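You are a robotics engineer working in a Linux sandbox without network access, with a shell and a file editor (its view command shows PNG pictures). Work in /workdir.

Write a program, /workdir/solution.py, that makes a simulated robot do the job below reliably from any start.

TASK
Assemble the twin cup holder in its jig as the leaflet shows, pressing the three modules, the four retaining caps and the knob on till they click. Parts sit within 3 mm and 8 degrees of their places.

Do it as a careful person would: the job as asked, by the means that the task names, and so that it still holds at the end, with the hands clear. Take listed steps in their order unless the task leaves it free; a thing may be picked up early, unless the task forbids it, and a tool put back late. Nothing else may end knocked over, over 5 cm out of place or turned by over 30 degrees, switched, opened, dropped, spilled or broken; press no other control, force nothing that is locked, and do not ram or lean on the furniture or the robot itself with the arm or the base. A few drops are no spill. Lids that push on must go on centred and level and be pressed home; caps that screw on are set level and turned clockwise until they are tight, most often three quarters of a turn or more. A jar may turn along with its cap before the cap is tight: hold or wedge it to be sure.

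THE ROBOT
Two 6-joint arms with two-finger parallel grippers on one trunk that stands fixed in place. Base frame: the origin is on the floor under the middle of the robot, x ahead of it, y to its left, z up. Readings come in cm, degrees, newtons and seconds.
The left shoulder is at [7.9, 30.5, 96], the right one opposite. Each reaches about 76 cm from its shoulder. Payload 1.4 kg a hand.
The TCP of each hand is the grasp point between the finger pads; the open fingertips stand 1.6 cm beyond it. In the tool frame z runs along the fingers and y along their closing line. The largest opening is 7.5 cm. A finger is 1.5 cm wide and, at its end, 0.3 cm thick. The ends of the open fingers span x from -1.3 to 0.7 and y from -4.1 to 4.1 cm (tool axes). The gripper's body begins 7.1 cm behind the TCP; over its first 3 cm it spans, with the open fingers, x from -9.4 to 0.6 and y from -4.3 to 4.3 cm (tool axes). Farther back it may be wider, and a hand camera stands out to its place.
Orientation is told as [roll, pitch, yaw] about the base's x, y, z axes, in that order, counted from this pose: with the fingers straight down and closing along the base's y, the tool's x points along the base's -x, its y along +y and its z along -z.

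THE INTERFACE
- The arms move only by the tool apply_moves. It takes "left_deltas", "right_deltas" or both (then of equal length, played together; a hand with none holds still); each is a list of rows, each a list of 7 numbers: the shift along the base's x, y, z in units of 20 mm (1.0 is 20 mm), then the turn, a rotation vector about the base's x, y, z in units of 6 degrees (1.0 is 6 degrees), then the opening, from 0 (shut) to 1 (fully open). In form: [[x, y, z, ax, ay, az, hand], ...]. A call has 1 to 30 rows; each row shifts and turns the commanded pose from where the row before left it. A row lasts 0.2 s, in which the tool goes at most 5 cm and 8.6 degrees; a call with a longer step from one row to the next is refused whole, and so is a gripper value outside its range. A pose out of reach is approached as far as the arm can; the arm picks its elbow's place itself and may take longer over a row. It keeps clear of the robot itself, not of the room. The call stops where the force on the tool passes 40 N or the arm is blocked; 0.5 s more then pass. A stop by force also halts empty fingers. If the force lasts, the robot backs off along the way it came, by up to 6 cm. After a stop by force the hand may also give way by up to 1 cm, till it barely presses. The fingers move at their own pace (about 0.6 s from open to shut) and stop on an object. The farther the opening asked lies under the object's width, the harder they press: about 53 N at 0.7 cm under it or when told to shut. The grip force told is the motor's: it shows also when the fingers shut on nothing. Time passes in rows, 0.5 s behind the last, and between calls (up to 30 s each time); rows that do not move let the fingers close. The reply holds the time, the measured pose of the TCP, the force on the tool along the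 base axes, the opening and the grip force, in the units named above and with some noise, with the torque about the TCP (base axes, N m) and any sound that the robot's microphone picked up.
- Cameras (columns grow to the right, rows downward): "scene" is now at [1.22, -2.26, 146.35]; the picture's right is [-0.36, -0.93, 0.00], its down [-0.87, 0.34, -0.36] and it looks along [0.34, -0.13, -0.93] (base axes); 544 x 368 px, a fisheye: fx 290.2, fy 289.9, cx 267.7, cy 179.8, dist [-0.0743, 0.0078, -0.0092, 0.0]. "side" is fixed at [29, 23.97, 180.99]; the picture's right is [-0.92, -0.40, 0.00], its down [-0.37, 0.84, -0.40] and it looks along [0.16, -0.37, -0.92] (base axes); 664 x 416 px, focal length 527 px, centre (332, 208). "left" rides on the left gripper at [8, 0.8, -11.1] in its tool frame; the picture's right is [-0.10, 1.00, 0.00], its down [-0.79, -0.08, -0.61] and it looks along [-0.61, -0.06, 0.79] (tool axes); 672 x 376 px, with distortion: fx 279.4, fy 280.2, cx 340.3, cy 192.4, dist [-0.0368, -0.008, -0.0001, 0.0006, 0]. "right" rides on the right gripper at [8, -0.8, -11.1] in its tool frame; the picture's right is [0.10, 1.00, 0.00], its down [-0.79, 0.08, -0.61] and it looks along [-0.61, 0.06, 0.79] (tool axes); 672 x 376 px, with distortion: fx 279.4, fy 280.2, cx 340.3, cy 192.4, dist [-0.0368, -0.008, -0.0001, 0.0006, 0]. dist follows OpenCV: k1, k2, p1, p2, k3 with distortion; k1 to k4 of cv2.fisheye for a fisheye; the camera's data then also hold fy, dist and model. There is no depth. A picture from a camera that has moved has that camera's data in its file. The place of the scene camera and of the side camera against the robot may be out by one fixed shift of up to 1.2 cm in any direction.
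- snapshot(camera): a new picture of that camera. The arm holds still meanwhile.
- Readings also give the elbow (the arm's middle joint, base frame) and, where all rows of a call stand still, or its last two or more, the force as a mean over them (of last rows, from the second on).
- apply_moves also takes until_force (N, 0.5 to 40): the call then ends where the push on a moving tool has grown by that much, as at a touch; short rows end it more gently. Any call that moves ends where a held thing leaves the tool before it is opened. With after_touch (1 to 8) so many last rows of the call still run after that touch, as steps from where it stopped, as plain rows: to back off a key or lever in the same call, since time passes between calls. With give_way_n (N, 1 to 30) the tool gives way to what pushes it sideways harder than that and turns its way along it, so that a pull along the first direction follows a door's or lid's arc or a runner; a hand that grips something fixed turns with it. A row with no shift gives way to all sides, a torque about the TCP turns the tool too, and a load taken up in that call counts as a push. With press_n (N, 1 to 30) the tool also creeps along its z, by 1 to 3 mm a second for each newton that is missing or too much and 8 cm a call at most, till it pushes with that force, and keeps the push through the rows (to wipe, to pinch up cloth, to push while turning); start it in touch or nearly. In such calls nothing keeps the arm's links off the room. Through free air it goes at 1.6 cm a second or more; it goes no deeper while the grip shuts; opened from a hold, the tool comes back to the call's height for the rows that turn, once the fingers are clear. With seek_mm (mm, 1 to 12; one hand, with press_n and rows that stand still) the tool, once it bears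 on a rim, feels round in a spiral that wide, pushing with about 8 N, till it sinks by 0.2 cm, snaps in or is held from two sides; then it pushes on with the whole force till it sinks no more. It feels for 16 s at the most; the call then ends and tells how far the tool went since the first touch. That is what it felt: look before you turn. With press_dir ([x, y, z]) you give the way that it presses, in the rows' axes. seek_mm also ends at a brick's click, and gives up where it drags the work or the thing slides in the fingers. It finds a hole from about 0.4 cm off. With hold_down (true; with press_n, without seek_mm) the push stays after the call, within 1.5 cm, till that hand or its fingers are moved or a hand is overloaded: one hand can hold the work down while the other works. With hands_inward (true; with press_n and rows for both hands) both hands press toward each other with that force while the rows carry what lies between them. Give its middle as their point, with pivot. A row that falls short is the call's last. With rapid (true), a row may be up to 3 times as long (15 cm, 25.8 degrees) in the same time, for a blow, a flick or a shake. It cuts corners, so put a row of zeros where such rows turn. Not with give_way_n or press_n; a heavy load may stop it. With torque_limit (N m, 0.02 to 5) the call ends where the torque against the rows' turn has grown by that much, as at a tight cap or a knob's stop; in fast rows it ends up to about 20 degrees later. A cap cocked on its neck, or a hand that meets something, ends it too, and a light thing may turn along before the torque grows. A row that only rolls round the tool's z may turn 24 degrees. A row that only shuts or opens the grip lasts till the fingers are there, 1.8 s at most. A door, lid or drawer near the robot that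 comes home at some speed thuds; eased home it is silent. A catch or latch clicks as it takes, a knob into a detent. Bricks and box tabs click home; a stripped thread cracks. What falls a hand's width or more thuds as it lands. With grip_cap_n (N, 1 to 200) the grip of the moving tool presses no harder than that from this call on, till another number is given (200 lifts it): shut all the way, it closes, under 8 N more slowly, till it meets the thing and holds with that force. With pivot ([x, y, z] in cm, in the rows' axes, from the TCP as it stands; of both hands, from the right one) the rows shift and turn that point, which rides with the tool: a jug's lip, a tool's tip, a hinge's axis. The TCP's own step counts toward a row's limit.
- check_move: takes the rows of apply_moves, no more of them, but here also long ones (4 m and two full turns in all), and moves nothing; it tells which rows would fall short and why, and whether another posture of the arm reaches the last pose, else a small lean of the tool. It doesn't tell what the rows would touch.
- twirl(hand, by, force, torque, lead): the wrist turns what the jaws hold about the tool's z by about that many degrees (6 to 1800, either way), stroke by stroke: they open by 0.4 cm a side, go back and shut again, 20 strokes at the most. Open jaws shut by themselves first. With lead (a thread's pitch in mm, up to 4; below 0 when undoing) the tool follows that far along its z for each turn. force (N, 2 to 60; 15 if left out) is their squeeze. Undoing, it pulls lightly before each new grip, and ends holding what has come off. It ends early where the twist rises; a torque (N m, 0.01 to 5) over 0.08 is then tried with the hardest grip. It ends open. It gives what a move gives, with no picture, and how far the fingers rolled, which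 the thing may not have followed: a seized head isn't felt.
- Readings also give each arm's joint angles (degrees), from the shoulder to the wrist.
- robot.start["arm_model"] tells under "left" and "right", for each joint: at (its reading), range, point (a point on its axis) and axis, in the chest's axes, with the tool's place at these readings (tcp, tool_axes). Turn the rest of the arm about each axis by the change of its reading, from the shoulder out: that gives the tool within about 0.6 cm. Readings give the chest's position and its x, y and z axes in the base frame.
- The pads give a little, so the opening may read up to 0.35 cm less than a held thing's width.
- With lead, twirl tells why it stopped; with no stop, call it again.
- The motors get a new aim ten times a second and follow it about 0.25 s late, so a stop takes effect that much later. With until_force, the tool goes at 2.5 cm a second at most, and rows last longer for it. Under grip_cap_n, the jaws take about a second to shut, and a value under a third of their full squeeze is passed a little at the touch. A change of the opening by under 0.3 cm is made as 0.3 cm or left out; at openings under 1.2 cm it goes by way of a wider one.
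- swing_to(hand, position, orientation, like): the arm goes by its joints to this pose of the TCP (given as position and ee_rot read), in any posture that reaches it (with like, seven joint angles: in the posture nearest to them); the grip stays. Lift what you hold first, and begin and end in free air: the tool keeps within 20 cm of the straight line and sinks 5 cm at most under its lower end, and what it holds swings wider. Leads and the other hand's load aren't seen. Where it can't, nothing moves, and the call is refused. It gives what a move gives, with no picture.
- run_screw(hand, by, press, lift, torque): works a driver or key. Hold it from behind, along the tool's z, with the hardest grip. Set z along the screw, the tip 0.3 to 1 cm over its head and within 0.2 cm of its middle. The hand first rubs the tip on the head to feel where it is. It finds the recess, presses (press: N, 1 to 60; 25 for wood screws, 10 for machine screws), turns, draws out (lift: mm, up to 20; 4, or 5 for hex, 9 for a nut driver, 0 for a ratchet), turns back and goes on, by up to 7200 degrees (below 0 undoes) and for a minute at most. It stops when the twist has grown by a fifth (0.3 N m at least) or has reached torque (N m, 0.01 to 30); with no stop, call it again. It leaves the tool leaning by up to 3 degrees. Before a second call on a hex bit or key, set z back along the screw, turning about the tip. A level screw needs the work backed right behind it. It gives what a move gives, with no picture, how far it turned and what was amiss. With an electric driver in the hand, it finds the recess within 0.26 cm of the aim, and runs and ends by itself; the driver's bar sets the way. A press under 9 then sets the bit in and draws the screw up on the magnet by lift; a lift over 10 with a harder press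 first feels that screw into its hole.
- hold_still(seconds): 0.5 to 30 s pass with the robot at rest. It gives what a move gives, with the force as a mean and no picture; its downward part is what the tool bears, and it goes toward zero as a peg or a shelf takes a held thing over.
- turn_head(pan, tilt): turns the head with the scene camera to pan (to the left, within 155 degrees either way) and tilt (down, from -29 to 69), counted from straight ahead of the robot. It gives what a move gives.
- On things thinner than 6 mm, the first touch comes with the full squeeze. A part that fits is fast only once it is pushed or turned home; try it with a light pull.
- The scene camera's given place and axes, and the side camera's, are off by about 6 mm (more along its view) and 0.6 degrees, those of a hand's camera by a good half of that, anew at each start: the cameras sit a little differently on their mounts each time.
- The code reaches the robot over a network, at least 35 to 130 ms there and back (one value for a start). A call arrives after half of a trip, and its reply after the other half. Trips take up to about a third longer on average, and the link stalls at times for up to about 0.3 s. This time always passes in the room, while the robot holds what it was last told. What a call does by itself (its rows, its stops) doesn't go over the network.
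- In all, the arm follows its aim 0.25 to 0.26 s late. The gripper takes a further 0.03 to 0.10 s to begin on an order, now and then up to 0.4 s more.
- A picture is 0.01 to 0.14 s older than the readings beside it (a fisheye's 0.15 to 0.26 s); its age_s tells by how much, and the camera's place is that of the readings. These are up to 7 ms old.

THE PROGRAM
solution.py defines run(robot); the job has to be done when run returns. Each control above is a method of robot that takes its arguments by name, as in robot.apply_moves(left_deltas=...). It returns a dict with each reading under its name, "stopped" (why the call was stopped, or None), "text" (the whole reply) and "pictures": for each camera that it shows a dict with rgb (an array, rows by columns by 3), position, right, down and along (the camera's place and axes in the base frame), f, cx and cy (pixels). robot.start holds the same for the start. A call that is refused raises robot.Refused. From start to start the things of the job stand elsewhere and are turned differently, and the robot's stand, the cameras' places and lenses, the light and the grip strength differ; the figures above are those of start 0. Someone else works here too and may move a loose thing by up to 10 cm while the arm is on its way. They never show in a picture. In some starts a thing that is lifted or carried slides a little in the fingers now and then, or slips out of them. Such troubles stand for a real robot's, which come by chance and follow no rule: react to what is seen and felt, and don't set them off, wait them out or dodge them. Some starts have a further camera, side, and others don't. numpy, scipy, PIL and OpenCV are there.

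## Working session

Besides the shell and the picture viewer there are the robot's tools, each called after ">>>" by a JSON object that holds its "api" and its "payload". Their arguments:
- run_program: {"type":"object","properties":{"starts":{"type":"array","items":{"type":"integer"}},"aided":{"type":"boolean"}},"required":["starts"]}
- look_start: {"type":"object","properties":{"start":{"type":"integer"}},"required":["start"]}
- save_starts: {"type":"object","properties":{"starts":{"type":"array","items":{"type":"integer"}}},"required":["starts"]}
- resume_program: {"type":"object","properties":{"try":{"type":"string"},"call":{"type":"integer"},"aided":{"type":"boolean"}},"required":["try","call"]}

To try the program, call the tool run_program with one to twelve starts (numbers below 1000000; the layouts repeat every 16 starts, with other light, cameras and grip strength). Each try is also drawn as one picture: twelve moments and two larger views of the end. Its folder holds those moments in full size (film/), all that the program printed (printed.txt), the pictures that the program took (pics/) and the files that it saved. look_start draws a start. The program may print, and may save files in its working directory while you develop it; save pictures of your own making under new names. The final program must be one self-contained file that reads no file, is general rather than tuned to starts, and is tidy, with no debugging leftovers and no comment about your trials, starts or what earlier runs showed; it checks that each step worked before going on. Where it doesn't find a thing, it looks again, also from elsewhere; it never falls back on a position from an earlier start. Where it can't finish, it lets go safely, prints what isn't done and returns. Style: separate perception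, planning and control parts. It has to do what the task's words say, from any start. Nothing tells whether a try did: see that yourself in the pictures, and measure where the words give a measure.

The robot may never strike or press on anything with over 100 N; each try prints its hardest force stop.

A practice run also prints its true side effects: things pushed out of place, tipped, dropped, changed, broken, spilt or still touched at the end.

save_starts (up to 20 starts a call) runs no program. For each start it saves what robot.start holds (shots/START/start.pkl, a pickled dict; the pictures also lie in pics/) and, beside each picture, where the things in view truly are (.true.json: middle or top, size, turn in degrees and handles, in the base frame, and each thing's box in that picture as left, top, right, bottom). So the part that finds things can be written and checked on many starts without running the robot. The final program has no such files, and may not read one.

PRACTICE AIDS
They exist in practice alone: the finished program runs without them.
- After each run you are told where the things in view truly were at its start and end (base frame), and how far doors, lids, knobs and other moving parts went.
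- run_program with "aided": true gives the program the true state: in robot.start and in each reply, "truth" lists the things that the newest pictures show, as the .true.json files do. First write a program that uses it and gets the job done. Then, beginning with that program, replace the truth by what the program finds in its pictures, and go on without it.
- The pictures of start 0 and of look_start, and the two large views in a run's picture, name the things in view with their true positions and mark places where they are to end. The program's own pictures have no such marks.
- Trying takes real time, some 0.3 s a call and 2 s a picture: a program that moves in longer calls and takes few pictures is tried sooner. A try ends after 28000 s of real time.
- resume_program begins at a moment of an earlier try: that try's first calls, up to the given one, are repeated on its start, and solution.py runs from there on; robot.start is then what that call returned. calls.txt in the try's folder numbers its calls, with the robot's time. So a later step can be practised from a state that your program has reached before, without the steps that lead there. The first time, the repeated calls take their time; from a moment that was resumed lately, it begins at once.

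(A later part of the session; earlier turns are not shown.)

```bash
cd /workdir/dev; wc -l src/*.py; cat src/10_geometry.py src/20_shapes.py src/25_robot.py src/30_parts.py
```

```text
   100 src/10_geometry.py
   172 src/20_shapes.py
   146 src/25_robot.py
   205 src/30_parts.py
   176 src/40_edges.py
   125 src/45_search.py
   270 src/47_finding.py
    79 src/50_calibration.py
    57 src/55_world.py
   145 src/57_watch.py
    57 src/58_survey.py
    79 src/60_clearance.py
   171 src/62_grasps.py
    43 src/63_drags.py
    41 src/64_paths.py
    46 src/66_views.py
   214 src/70_arm.py
   137 src/72_hands.py
   150 src/80_fit.py
   164 src/85_handle.py
    47 src/90_job.py
  2624 total
"""Assembles the twin cup holder in its jig, in the order of the leaflet.

The file has five parts: geometry and models, perception, planning, control, and the job itself.
Lengths are in cm and angles in degrees unless a name says otherwise; poses are 4 x 4 matrices.
"""
import itertools
from dataclasses import dataclass, field

import cv2
import numpy as np
from scipy.spatial.transform import Rotation

# ======================================================================================
# Geometry
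# ======================================================================================

DEG = np.pi / 180
X_AXIS, Y_AXIS, Z_AXIS = np.eye(3)
TABLE_Z = 74.0
norm = np.linalg.norm


def pose(rotation=None, position=(0, 0, 0)):
    """Pose (or stack of poses) from rotation and position."""
    rotation = np.eye(3) if rotation is None else np.asarray(rotation)
    position = np.asarray(position, float)
    out = np.zeros(np.broadcast_shapes(rotation.shape[:-2], position.shape[:-1]) + (4, 4))
    out[..., :3, :3], out[..., :3, 3], out[..., 3, 3] = rotation, position, 1
    return out


def shift(x=0.0, y=0.0, z=0.0):
    return pose(None, (x, y, z))


def inverse(m):
    back = np.swapaxes(m[..., :3, :3], -1, -2)
    return pose(back, -(back @ m[..., :3, 3:])[..., 0])


def carry(m, points):
    """Points moved by a pose, or by each pose of a stack."""
    points = np.asarray(points, float)
    if points.ndim == 1:
        return m[..., :3, :3] @ points + m[..., :3, 3]
    offset = m[:3, 3] if m.ndim == 2 else m[..., None, :3, 3]
    return points @ np.swapaxes(m[..., :3, :3], -1, -2) + offset


def rot(axis, angle):
    """Rotation (or stack of rotations) about the coordinate axis with that index."""
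    angle = np.asarray(angle, float) * DEG
    i, j = (axis + 1) % 3, (axis + 2) % 3
    out = np.zeros(angle.shape + (3, 3))
    out[..., axis, axis] = 1
    out[..., i, i] = out[..., j, j] = np.cos(angle)
    out[..., j, i] = np.sin(angle)
    out[..., i, j] = -out[..., j, i]
    return out


def turn(vector):
    return Rotation.from_rotvec(np.asarray(vector, float) * DEG).as_matrix()


def turn_of(rotation):
    return Rotation.from_matrix(rotation).as_rotvec() / DEG


def nudge(m, step):
    """Pose shifted by step[:3] and turned about its origin by step[3:], in the outer axes."""
    return pose(turn(step[3:]) @ m[:3, :3], m[:3, 3] + step[:3])


def gap(a, b):
    """The step that nudges pose b onto pose a."""
    turned = turn_of(a[..., :3, :3] @ np.swapaxes(b[..., :3, :3], -1, -2))
    return np.concatenate([a[..., :3, 3] - b[..., :3, 3], turned], -1)


def lever(arm):
    """Matrix that gives a body's step at a point from its step at another point, arm before it."""
    out = np.eye(6)
    out[:3, 3:] = np.cross(np.eye(3), arm).T * DEG
    return out


def lifted(m, height):
    return shift(z=height) @ m


def unit(v):
    v = np.asarray(v, float)
    return v / np.maximum(norm(v, axis=-1, keepdims=True), 1e-12)


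def heading(m):
    return np.arctan2(m[1, 0], m[0, 0]) / DEG


# ======================================================================================
# Models: shapes
# ======================================================================================

def rectangle(x0, x1, y0, y1):
    return np.array([(x0, y0), (x1, y0), (x1, y1), (x0, y1)], float)


def arc(radius, start, end, centre=(0, 0), step=7.5):
    angles = np.linspace(start, end, int(np.ceil(abs(end - start) / step)) + 1) * DEG
    return np.c_[np.cos(angles), np.sin(angles)] * radius + centre


def circle(radius, centre=(0, 0), step=7.5):
    return arc(radius, 0, 360, centre, step)[:-1]


def rounded(half_x, half_y, radius):
    corners = [(1, 1), (-1, 1), (-1, -1), (1, -1)]
    return np.vstack([arc(radius, 90 * k, 90 * k + 90, (u * (half_x - radius), v * (half_y - radius)), 15)
                      for k, (u, v) in enumerate(corners)])


class Prism:
    """An outline with holes (all counter-clockwise), drawn out along z from low to high.

    Its lower rim may be bevelled. The frame places it in the shape that it belongs to.
    """

    def __init__(self, outline, low, high, colour, holes=(), frame=None, bevel=0.0, spacing=0.2):
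        self.loops = [np.asarray(outline, float)] + [np.asarray(h, float)[::-1] for h in holes]
        self.low, self.high, self.colour, self.bevel, self.spacing = low, high, colour, bevel, spacing
        self.frame = np.eye(4) if frame is None else frame
        self.corner = self.loops[0].min(0) - 1.0
        size = self.loops[0].max(0) + 1.0 - self.corner
        self.cell = max(size.max() / 900, 0.015)
        solid = np.zeros((size[::-1] / self.cell).astype(int) + 1, np.uint8)
        cv2.fillPoly(solid, [np.int32((loop - self.corner) / self.cell * 16) for loop in self.loops], 1, shift=4)
        outside, inside = (cv2.distanceTransform(m, cv2.DIST_L2, 5) for m in (1 - solid, solid))
        self.field = (outside - inside + solid) * self.cell

    def _flat_distance(self, places):
        cells = (places - self.corner) / self.cell
        inner = np.clip(cells, 0, np.array(self.field.shape[::-1]) - 1)
        index = (inner + 0.5).astype(int)
        return self.field[index[..., 1], index[..., 0]] + norm(cells - inner, axis=-1) * self.cell

    def distance(self, points):
        """Signed distance of points (in the shape's frame) from the prism."""
        local = (points - self.frame[:3, 3]) @ self.frame[:3, :3]
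        flat, below = self._flat_distance(local[..., :2]), self.low - local[..., 2]
        found = np.maximum(flat, np.maximum(below, local[..., 2] - self.high))
        return np.maximum(found, (flat + below + self.bevel) * 0.707) if self.bevel else found

    def _rim(self):
        """Points along the outline and the holes, with the direction and the outward normal there."""
        for loop in self.loops:
            sides = np.roll(loop, -1, 0) - loop
            ends = np.cumsum(norm(sides, axis=1))
            places = np.arange(self.spacing / 2, ends[-1], self.spacing)
            for place, k in zip(places, np.searchsorted(ends, places)):
                along = unit(np.r_[sides[k], 0])
                yield np.r_[loop[k] + sides[k], 0] - along * (ends[k] - place), along, np.cross(along, Z_AXIS)

    def _heights(self):
        low = self.low + self.bevel
        count = max(1, round((self.high - low) / self.spacing))
        return low + (np.arange(count) + 0.5) / count * (self.high - low)

    def _placed(self, rows, vectors):
        rows = np.array(rows, float)
        rows[:, :3 * vectors] = (rows[:, :3 * vectors].reshape(-1, 3) @ self.frame[:3, :3].T).reshape(len(rows), -1)
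        rows[:, :3] += self.frame[:3, 3]
        return rows

    def edges(self):
        """Rows of point, tangent, the normals of the two faces that meet there, and 1 if the edge is round."""
        rows = []
        for point, along, out in self._rim():
            under = unit(out - Z_AXIS) if self.bevel else -Z_AXIS
            rows.append(np.r_[point + self.high * Z_AXIS, along, out, Z_AXIS, 0])
            rows.append(np.r_[point + (self.low + self.bevel) * Z_AXIS, along, out, under, 0])
            if self.bevel:
                rows.append(np.r_[point + self.low * Z_AXIS - self.bevel * out, along, under, -Z_AXIS, 0])
        for loop in self.loops:
            outs = np.cross(unit(np.c_[np.roll(loop, -1, 0) - loop, np.zeros(len(loop))]), Z_AXIS)
            for k, point in enumerate(loop):
                smooth = outs[k] @ outs[k - 1] > 0.8
                rows += [np.r_[point, z, Z_AXIS, outs[k], outs[k - 1], smooth] for z in self._heights()]
        return self._placed(rows, 4)

    def skin(self):
        """Rows of point and normal, spread over the faces."""
        rows = [np.r_[point + z * Z_AXIS, out] for point, _, out in self._rim() for z in self._heights()]
        low, high = self.loops[0].min(0), self.loops[0].max(0)
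        lines = [np.linspace(a, b, 2 * max(1, round((b - a) / self.spacing)) + 1)[1::2] for a, b in zip(low, high)]
        grid = np.stack(np.meshgrid(*lines), -1).reshape(-1, 2)
        rows += [[*place, z, 0, 0, up] for place in grid[self._flat_distance(grid) < -0.05]
                 for z, up in ((self.high, 1), (self.low, -1))]
        return self._placed(rows, 2)

    def vertices(self):
        return carry(self.frame, np.vstack([np.c_[self.loops[0], np.full(len(self.loops[0]), z)]
                                            for z in (self.low, self.high)]))


class Shape:
    """A rigid body made of prisms, with the edges and the coloured skin that a camera can see of it."""

    def __init__(self, *prisms):
        self.prisms = prisms
        self.vertices = np.vstack([p.vertices() for p in prisms])
        self.centre = (self.vertices.min(0) + self.vertices.max(0)) / 2
        self.radius = norm(self.vertices - self.centre, axis=1).max()
        skins = [p.skin() for p in prisms]
        rows, colours = np.vstack(skins), np.repeat([p.colour for p in prisms], [len(s) for s in skins])
        outer = self.distance(rows[:, :3] + 0.04 * rows[:, 3:]) > 0.02
        self.skin, self.skin_normals, self.colours = rows[outer, :3], rows[outer, 3:], colours[outer]
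        self._sample()

    def _sample(self):
        rows = np.vstack([p.edges() for p in self.prisms])
        # Edges that lie within the body or in a flat part of its skin don't show.
        first, second = rows[:, 6:9], rows[:, 9:12]
        probes = [rows[:, :3] + 0.06 * unit(v) for v in (first + second, first - second, second - first)]
        buried = np.array([self.distance(p) < 0 for p in probes])
        sharp = (first * second).sum(1) < 0.5
        rows = rows[~buried[0] & ((buried[1] == buried[2]) | ~sharp)]
        self.points, self.tangents = rows[:, :3], rows[:, 3:6]
        self.normals, self.round = rows[:, 6:12].reshape(-1, 2, 3), rows[:, 12] > 0

    def distance(self, points):
        return np.min([p.distance(points) for p in self.prisms], axis=0)

    def hides(self, points, eye):
        """Which of the points the body hides from the eye (all in the shape's frame)."""
        rays = unit(eye - points)
        middle = ((self.centre - points) * rays).sum(1)
        chord = self.radius ** 2 - (norm(self.centre - points, axis=1) ** 2 - middle ** 2)
        near = np.flatnonzero((chord > 0) & (middle > -self.radius))
        hidden = np.zeros(len(points), bool)
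        travelled = np.maximum(middle[near] - np.sqrt(chord[near]), 0.08)
        end = middle[near] + np.sqrt(chord[near])
        for _ in range(40):
            if not len(near):
                break
            free = self.distance(points[near] + rays[near] * travelled[:, None])
            hidden[near] = free < -0.02
            travelled = travelled + np.maximum(free, 0.06)
            going = ~hidden[near] & (travelled < end)
            near, travelled, end = near[going], travelled[going], end[going]
        return hidden

    def seen_edges(self, eye):
        """Indices of the edge points that show from the eye."""
        facing = (self.normals * unit(eye - self.points)[:, None]).sum(2) > 0
        index = np.flatnonzero(np.where(self.round, facing[:, 0] != facing[:, 1], facing.any(1)))
        return index[~self.hides(self.points[index], eye)]


class Stencil(Shape):
    """A body that is matched in pictures by the upper rims of its first prism alone."""

    def _sample(self):
        rows = self.prisms[0].edges()
        rows = rows[rows[:, 11] > 0.9]
        self.points, self.tangents = rows[:, :3], rows[:, 3:6]

    def seen_edges(self, eye):
        return np.arange(len(self.points))


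# ======================================================================================
# Models: the robot
# ======================================================================================
# Joints are counted alike for both arms: azimuth, shoulder, elbow, wrist pitch, wrist side, roll.

HANDS = ("left", "right")
SIDE = {"left": 1, "right": -1}
BASE = {hand: np.array([6.0, 30.0 * side, 96.0]) for hand, side in SIDE.items()}
SHOULDER_OUT, UPPER_ARM, FOREARM, WRIST, HAND, TCP_OUT = 2.0, 26.4, 25.22, 7.4, 16.64, 4.39
ELBOW_STRAIGHT = 13.79
JOINT_LOW = np.array([-148, -88, ELBOW_STRAIGHT, -88, -88, -118.0])
JOINT_HIGH = np.array([148, 118, 175, 88, 88, 118.0])
STIFFNESS = np.array([80, 80, 80, 10, 10, 10.0]) * DEG      # N m per degree
FINGERS_DOWN = np.diag([-1.0, 1.0, -1.0])
MAX_OPENING = 7.5
TIP = np.array([0.05, 0.0, 1.6])                            # middle of the fingertips, in the tool frame
TIP_EDGE = np.array([0.55, 0.0, 1.58])                      # their edge that touches first when the hand leans
PAD = np.array([0.05, 0.0, 1.2])                            # where the fingertips pinch a part


def links(hand, q):
    """Shoulder, elbow, pitch joint and wrist centre, the frame of the wrist link, and the tool's pose."""
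    azimuth, shoulder, elbow, pitch, side, roll = np.moveaxis(np.asarray(q, float), -1, 0)
    plane = rot(2, azimuth)
    p1 = BASE[hand] + plane[..., 0] * SHOULDER_OUT
    p2 = p1 + (plane @ rot(1, shoulder))[..., 2] * UPPER_ARM
    p3 = p2 + (plane @ rot(1, shoulder + elbow - ELBOW_STRAIGHT))[..., 2] * FOREARM
    wrist = plane @ rot(1, shoulder + elbow + pitch - 180)
    p4 = p3 - wrist[..., 2] * WRIST
    palm = wrist @ rot(0, side) @ rot(2, roll)
    return (p1, p2, p3, p4), wrist, pose(palm @ FINGERS_DOWN, p4 + palm @ np.array([-TCP_OUT, 0, -HAND]))


def forward(hand, q):
    return links(hand, q)[2]


def backward(hand, tool, least_bend=None):
    """Joint angles for a tool pose or a stack of them.

    Out of reach they are NaN or, if the elbow's least bend is given, those that come nearest.
    """
    palm = tool[..., :3, :3] @ FINGERS_DOWN
    centre = tool[..., :3, 3] - palm @ np.array([-TCP_OUT, 0, -HAND]) - BASE[hand]
    azimuth = np.arctan2(centre[..., 1], centre[..., 0]) / DEG
    rest = rot(2, -azimuth) @ palm
    side = np.arcsin(np.clip(-rest[..., 1, 2], -1, 1))
    lean = np.arctan2(rest[..., 0, 2], rest[..., 2, 2])
    roll = np.arctan2(rest[..., 1, 0], rest[..., 1, 1])
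    out = np.hypot(centre[..., 0], centre[..., 1]) - SHOULDER_OUT + WRIST * np.sin(lean)
    up = centre[..., 2] + WRIST * np.cos(lean)
    with np.errstate(invalid="ignore"):
        bend = np.arccos((out ** 2 + up ** 2 - UPPER_ARM ** 2 - FOREARM ** 2) / (2 * UPPER_ARM * FOREARM))
    if least_bend is not None:
        bend = np.fmax(bend, least_bend * DEG)
    shoulder = np.arctan2(out, up) - np.arctan2(FOREARM * np.sin(bend), UPPER_ARM + FOREARM * np.cos(bend))
    elbow = bend + ELBOW_STRAIGHT * DEG
    return np.stack([azimuth * DEG, shoulder, elbow, lean + np.pi - shoulder - elbow, side, roll], -1) / DEG


def within_limits(q, margin=4.0):
    return np.clip(q, JOINT_LOW + margin, JOINT_HIGH - margin)


def joint_axes(hand, q):
    """A point on each joint's axis and its direction, the wrist link's frame, and the tool's pose."""
    (p1, p2, p3, p4), wrist, tool = links(hand, q)
    across = wrist[..., 1]
    axes = np.stack([Z_AXIS + 0 * across, across, across, across, wrist[..., 0], -tool[..., :3, 2]], -2)
    return np.stack([BASE[hand] + 0 * p1, p1, p2, p3, p4, p4], -2), axes, wrist, tool


def torques_for(hand, q, force, point):
    """Joint torques (N m) with which the arm puts that force on a point."""
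    points, axes, _, _ = joint_axes(hand, q)
    return (np.cross(point - points, force) * axes).sum(-1) / 100


def weight_torques(hand, q):
    """Rough torques (N m) of the arm's own weight about its joints."""
    points, axes, wrist, tool = joint_axes(hand, q)
    p1, p2, p3, p4 = (points[..., k, :] for k in range(1, 5))
    masses = ((1.47, (p1 + p2) / 2), (0.98, (p2 + p3) / 2), (0.47, p3 - 5.5 * wrist[..., 2]), (0.4, p4),
              (0.6, carry(tool, [-3.4, 0, -8.6])))
    total = np.zeros(np.shape(q))
    for last, (mass, centre) in enumerate(masses, 2):
        moment = np.cross(centre[..., None, :] - points, -9.81 * mass * Z_AXIS)
        total[..., :last] += (moment * axes).sum(-1)[..., :last] / 100
    return total


def camera_mount(hand):
    """Nominal pose of the hand's camera in the tool frame."""
    angles = [90 + 7.08 * SIDE[hand], -37.56, 4.32 * SIDE[hand]]
    return pose(Rotation.from_euler("zyx", angles, degrees=True).as_matrix(), (8.0, 0.8 * SIDE[hand], -11.1))


def attitude(yaw, lean=0.0, sideways=0.0):
    """Tool axes with the fingers down, turned by yaw and leaning away from the hand's camera."""
    return rot(2, yaw) @ rot(1, -np.asarray(lean, float)) @ rot(0, sideways) @ FINGERS_DOWN


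# Outlines of one finger in the tool frame, with the jaws shut: the outer edge of the face toward
# the camera, and the far edge of the gripping face.
FINGER_FRONT = np.array([(0.62, y, z) for y, z in ((0.31, 1.2), (0.49, 0.2), (0.65, -0.8), (0.96, -1.8),
                                                   (1.4, -2.8), (1.81, -3.8), (2.23, -4.8), (2.54, -5.8))])
FINGER_BACK = np.array([(-0.71, 0, 1.19), (-1.24, 0, 0.59), (-1.75, 0, 0.01), (-2.65, 0.07, -0.93),
                        (-3.41, 0.12, -1.78), (-4.05, 0.16, -2.49)])
FINGER_POINT = np.vstack([FINGER_FRONT[:3], FINGER_BACK[:4], [(x, y, 1.6) for x in (0.6, -0.5) for y in (0, 0.27)],
                          [(0.6, 0, -0.7)]])
FINGER_ROOT = np.vstack([FINGER_FRONT[2:], FINGER_BACK[3:],
                         [(0.6, 0, -0.7), (-5.6, 0.2, -3.0), (-5.6, 1.5, -7.0), (0.6, 0.2, -7.0), (0.6, 2.6, -6.7)]])


def finger_cloud():
    """Points on one shut finger, from its tip to the gripper's body."""
    sections = [(1.6, -0.5, 0.3), (1.2, -0.75, 0.32), (0.7, -1.2, 0.4), (0.1, -1.75, 0.5), (-0.7, -2.6, 0.65),
                (-1.6, -3.8, 0.9), (-2.5, -5.2, 1.3), (-3.4, -7.7, 1.65)]
    points = []
    for z, back, thick in sections:
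        points += [(0.62, 0, z), (back, 0, z)]
        points += [(x, thick, z) for x in np.linspace(0.62, back, 3 if z > -1 else 4)]
    return np.array(points)


FINGER_CLOUD = finger_cloud()
BODY_CLOUD = np.array([*itertools.product((-9.4, -6.0, -2.7, 0.6), (-4.3, -1.5, 1.5, 4.3), (-7.1,)),
                       *itertools.product((-9.4, 0.6), (-4.3, 4.3), (-10.0,)),
                       *itertools.product((-9.4,), (-2.0, 0.0, 2.0), (-3.6,)),
                       *((x, y, z) for x, z in ((7.2, -11.5), (8.8, -10.5), (10.0, -12.1)) for y in (-1.9, 0, 1.9)),
                       (4.0, 0.0, -11.0)])
WRIST_CLOUD = np.array([*itertools.product((-4.0, 10.0), (-3.0, 3.0), (-3.5, 3.5)), (0, -5, 7.4), (0, 5, 7.4)])


def on_both_fingers(points, opening):
    """The points of one shut finger, on either finger at that opening."""
    opened = points + np.multiply.outer(opening, Y_AXIS)[..., None, :] / 2
    return np.stack([opened, opened * (1, -1, 1)], -3)


def finger_points(tools, openings):
    """Points on both fingers, for a tool pose and its opening or for stacks of them."""
    points = on_both_fingers(FINGER_CLOUD, openings)
    return carry(tools, points.reshape(*points.shape[:-3], 2 * len(FINGER_CLOUD), 3))


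# ======================================================================================
# Models: the cup holder
# ======================================================================================
# The housing's frame lies in the middle of its top face: x to the right, y to the back, z up.
# A part's frame lies in the middle of its underside, as it stands when fitted.

HOUSING_TOP = TABLE_Z + 6.0
WELL_X, WELL_RADIUS, WELL_DEPTH, POCKET_DEPTH = 5.7, 3.7, 5.0, 2.05
POSTS = [(x, y) for y in (4.4, -4.4) for x in (-10.0, 10.0)]
POCKET_ANGLES = {-1: (90, 180, 270), 1: (0, 90, 270)}
# The jig is fixed to the bench. Boxes (x from, x to, y from, y to, height) stand for what else is there:
# the things of the next station, the leaflet on its stand, and the wall.
FURNITURE = [(-90, -36.8, 15, 70, 2), (-90, -42, 8.8, 70, 2), (-90, -42, 18, 70, 8), (-90, -55, -20, 70, 10),
             (-23.5, 24, 28.5, 70, 2), (-23.5, 24, 29.2, 70, 40), (36.5, 90, -70, 70, 80)]
BENCH_FRONT, BENCH_BACK = -19.0, 34.0
CORNER_TILT = 7.0
UPRIGHT_PROFILE = pose(rot(0, 90))      # lets a prism's outline stand in the x-z plane


def well_outline(side):
    half = [(3.673, 0.447), (4.055, 0.447), (4.055, 0.933), (5.445, 0.933)]
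    pocket = np.array([(x, -y) for x, y in half] + half[::-1])
    pieces = []
    for angle in (0, 90, 180, 270):
        flat = rot(2, angle)[:2, :2]
        pieces.append(pocket @ flat.T if angle in POCKET_ANGLES[side] else flat[:, :1].T * WELL_RADIUS)
        pieces.append(arc(WELL_RADIUS, angle + 12, angle + 78))
    return np.vstack(pieces) + (side * WELL_X, 0)


def housing_shape():
    outline = rounded(11.6, 5.9, 1.2)
    holes = [well_outline(-1), well_outline(1), rectangle(-0.735, 0.735, -1.035, 1.035),
             rectangle(-0.93, 0.93, 3.07, 4.93), rectangle(-1.24, 1.24, -5.04, -2.96)]
    wells = [circle(WELL_RADIUS, (x, 0)) for x in (-WELL_X, WELL_X)]
    floor = TABLE_Z - HOUSING_TOP
    prisms = [Prism(outline, -POCKET_DEPTH, 0, "grey", holes, spacing=0.25),
              Prism(outline, -WELL_DEPTH, -POCKET_DEPTH, "grey", wells),
              Prism(outline, floor, -WELL_DEPTH, "grey"),
              Prism(rectangle(-12.55, 12.55, -6.85, 6.85), floor, floor + 0.3, "grey")]
    for place in POSTS:
        prisms += [Prism(circle(0.68, place), 0, 0.8, "grey"), Prism(circle(0.3, place), 0.8, 2.5, "grey")]
    for x, angle in itertools.product((-WELL_X, WELL_X), (45, 135, 225, 315)):
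        prisms.append(Prism(rectangle(4.42, 4.67, -0.35, 0.35), 0, 0.4, "grey", frame=pose(rot(2, angle), (x, 0, 0))))
    return Stencil(*prisms)


def mat_shape():
    half_moon = arc(2.46, -78, 78)
    return Shape(Prism(circle(3.55), 0, 0.9, "blue", [half_moon, -half_moon], bevel=0.2))


def finger_shape():
    body = [(-0.65, 0), (0.65, 0), (0.65, 2.05), (0.15, 2.05), (0.15, 2.86), (-0.65, 2.86)]
    return Shape(Prism(body, -0.9, 0.9, "orange", frame=UPRIGHT_PROFILE),
                 Prism(circle(0.92, (0.75, 1.03), 30), -0.39, 0.39, "dark", frame=UPRIGHT_PROFILE))


def dimmer_shape():
    return Shape(Prism(rectangle(-0.9, 0.9, -0.9, 0.9), 0, 2.86, "green", bevel=0.1),
                 Prism(circle(0.29), 2.86, 4.55, "plain"))


def lamp_shape():
    return Shape(Prism(rectangle(-0.7, 0.7, -1.0, 1.0), 0, 2.86, "yellow", bevel=0.1),
                 Prism(rectangle(-0.71, 0.71, -0.27, 0.27), 2.1, 2.58, "plain"))


def charger_shape():
    return Shape(Prism(rectangle(-1.2, 1.2, -1.0, 1.0), 0, 3.99, "dark", bevel=0.1),
                 Prism(rectangle(-1.16, 1.16, -0.96, 0.96), 3.95, 4.0, "blue", [rectangle(-0.95, 0.95, -0.75, 0.75)]))


def ring_shape():
    return Shape(Prism(circle(4.35), 0, 0.8, "plain", [circle(3.75)], bevel=0.1))


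def bezel_shape():
    holes = [circle(3.83, (x, 0)) for x in (-WELL_X, WELL_X)] + [circle(0.37, place) for place in POSTS]
    holes += [circle(0.45, (0, 4)), rectangle(-1.32, 1.32, -5.12, -2.88)]
    return Shape(Prism(rounded(11.6, 5.9, 1.2), 0, 0.8, "dark", holes, spacing=0.25))


def cap_shape():
    return Shape(Prism(circle(0.79), 0, 1.2, "plain", bevel=0.1, spacing=0.15))


def knob_shape():
    return Shape(Prism(circle(1.01), 0, 1.5, "plain", bevel=0.1, spacing=0.15))


@dataclass
class Grip:
    """A way to pinch a part: the closing direction, the width, the point between the pads, and its drawback.

    Flat parts are pinched as low as the table allows, whatever the height of that point.
    """
    axis: np.ndarray
    width: float
    point: tuple
    cost: float = 0.0


@dataclass(eq=False)
class Kind:
    """A kind of part: its shape, its places in the housing, how it can lie and where it can be gripped."""
    name: str
    shape: Shape
    places: list
    folds: int          # its symmetry about z; 0 if it is round
    downs: list         # the directions in its frame that point down when it lies stably, upright first
    grips: list
    entry: float        # how far above its place it first meets the housing
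    spare: float = 0.0  # how far above its place it may be let go
    clicks: bool = False
    corners: tuple = ()     # the corners (signs of x and y) that may go first into its pocket

    def __post_init__(self):
        self.colour, self.height = self.shape.prisms[0].colour, self.shape.vertices[:, 2].max()
        self.flat, self.module = self.height < 1, bool(self.clicks and self.folds)
        self.symmetries = pose(rot(2, np.arange(0, 360, 360 / (self.folds or 24))))
        self.rests = []
        for down in self.downs:
            axis = np.cross(down, -Z_AXIS)
            lying = turn(90 * axis if axis.any() else 180 * X_AXIS * (down[2] > 0))
            middle = lying @ self.shape.centre
            self.rests.append(pose(lying, (-middle[0], -middle[1], TABLE_Z - (self.shape.vertices @ lying[2]).min())))

    def lying(self, rest, yaw, place):
        """Its pose on the table in one of its rests, with its middle over a place."""
        return pose(rot(2, yaw), (place[0], place[1], 0)) @ self.rests[rest]

    def corner(self, signs):
        """A lower corner of its body."""
        body = self.shape.prisms[0]
        return np.r_[signs, 0] * (body.vertices().max(0) - body.bevel / 2)

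    def tilted(self, signs, share=1.0):
        """The turn about a lower corner that leaves that corner lowest, in its own frame."""
        corner = self.corner(signs)
        return shift(*corner) @ pose(turn(np.cross(Z_AXIS, np.r_[signs, 0]) * CORNER_TILT * share)) @ shift(*-corner)

    def yaws(self, rest, step):
        """The unlike turns that it can have in one of its rests."""
        if not self.downs[rest][2]:
            return np.arange(0, 360, step)
        return np.arange(0, 360 / self.folds, step) if self.folds else np.zeros(1)


def kinds_of_parts():
    """The kinds of parts by name, in the order of the leaflet."""
    x, y, z = np.eye(3)
    corners = tuple(itertools.product((-1, 1), repeat=2))
    pockets = [pose(rot(2, angle), (side * WELL_X, 0, -POCKET_DEPTH)) @ pose(rot(2, 180), (4.75, 0, 0))
               for side, angles in POCKET_ANGLES.items() for angle in angles]

    def rim(angles, radius, width, cost, centre=(0, 0, 0)):
        return [Grip(rot(2, angle) @ x, width, rot(2, angle) @ x * radius + centre, cost) for angle in angles]

    def askew(grip, axis, angles):
        """The grip with its closing line turned; friction keeps the part from turning into line."""
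        return [Grip(rot(axis, angle) @ grip.axis, grip.width + abs(angle) / (33 if axis == 2 else 120), grip.point,
                     grip.cost + abs(angle) / 6) for angle in angles]

    def tall(axis, width, heights):
        return [Grip(axis, width, (0, 0, height), cost) for height, cost in zip(heights, (0.6, 0.3, 0, 0.3))]

    def ends(length, x=0.0):
        return [Grip(z, length, (x, 0, length / 2), 1.0)]

    webs = [Grip(x, 3.74, (0, 0, 0))] + askew(Grip(y, 0.78, (0, -5.51, 0), 3.0), 0, (0, 5, 10, 15, 20))
    for u in (-1, 1):
        webs += askew(Grip(x, 2.07, (10.565 * u, 0, 0), 3.5), 2, (0, -10, 10, -20, 20))
        for v in (-1, 1):
            webs += askew(Grip(y, 2.07, (WELL_X * u, 4.865 * v, 0), 3.0), 0, (0, -6 * v, -12 * v))

    kinds = [
        Kind("mat", mat_shape(), [shift(s * WELL_X, 0, -WELL_DEPTH) for s in (-1, 1)], 2, [-z],
             [Grip(x, 1.04, (0, 0, 0)), *rim((-50, -25, 0, 25, 50), 3.0, 1.1, 0.5)], WELL_DEPTH, 1.5),
        Kind("grip finger", finger_shape(), pockets, 1, [-z, -x, y, -y, z],
             [Grip(y, 1.8, (-0.2, 0, 2.6), 0.6), Grip(y, 1.8, (-0.1, 0, 2.2), 0.2), Grip(y, 1.8, (0, 0, 1.75)),
              Grip(y, 1.8, (0, 0, 1.0), 0.3), Grip(x, 0.8, (-0.25, 0, 2.6), 0.8), Grip(x, 0.8, (-0.25, 0, 2.8), 1.3),
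              *ends(2.86, -0.2)],
             POCKET_DEPTH, 1.0, False, corners[:2]),
        Kind("dimmer", dimmer_shape(), [shift(0, 4, -POCKET_DEPTH)], 4, [-z, x],
             tall(x, 1.8, (2.6, 2.25, 1.75, 0.9)) + ends(4.55), POCKET_DEPTH, 1.0, True, corners),
        Kind("lamp", lamp_shape(), [shift(0, 0, -POCKET_DEPTH)], 2, [-z, x, y, z],
             tall(x, 1.4, (2.6, 2.25, 1.75, 0.9)) + tall(y, 2.0, (2.6, 2.25, 1.75, 0.9)) + ends(2.86),
             POCKET_DEPTH, 1.0, True, corners),
        Kind("charger", charger_shape(), [shift(0, -4, -POCKET_DEPTH)], 2, [-z, y, x, z],
             tall(x, 2.4, (3.5, 2.9, 2.0, 0.9)) + tall(y, 2.0, (3.5, 2.9, 2.0, 0.9)) + ends(4.0),
             POCKET_DEPTH, 1.0, True, corners),
        Kind("ring", ring_shape(), [shift(s * WELL_X) for s in (-1, 1)], 0, [-z], rim([0], 4.05, 0.6, 0.0), 0.4),
        Kind("bezel", bezel_shape(), [shift(z=0.8)], 1, [-z], webs, 1.7),
        Kind("cap", cap_shape(), [shift(*place, 1.6) for place in POSTS], 0, [-z, z, x],
             [Grip(x, 1.6, (0, 0, 0.75)), Grip(x, 1.6, (0, 0, 0.95), 0.5)], 0.9, 0.0, True),
        Kind("knob", knob_shape(), [shift(0, 4, 1.7)], 0, [-z, z, x],
             [Grip(x, 2.1, (0, 0, 0.85)), Grip(x, 2.1, (0, 0, 1.2), 0.5)], 0.8, 0.0, True)]
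    return {kind.name: kind for kind in kinds}


HOUSING = housing_shape()
KINDS = kinds_of_parts()
```

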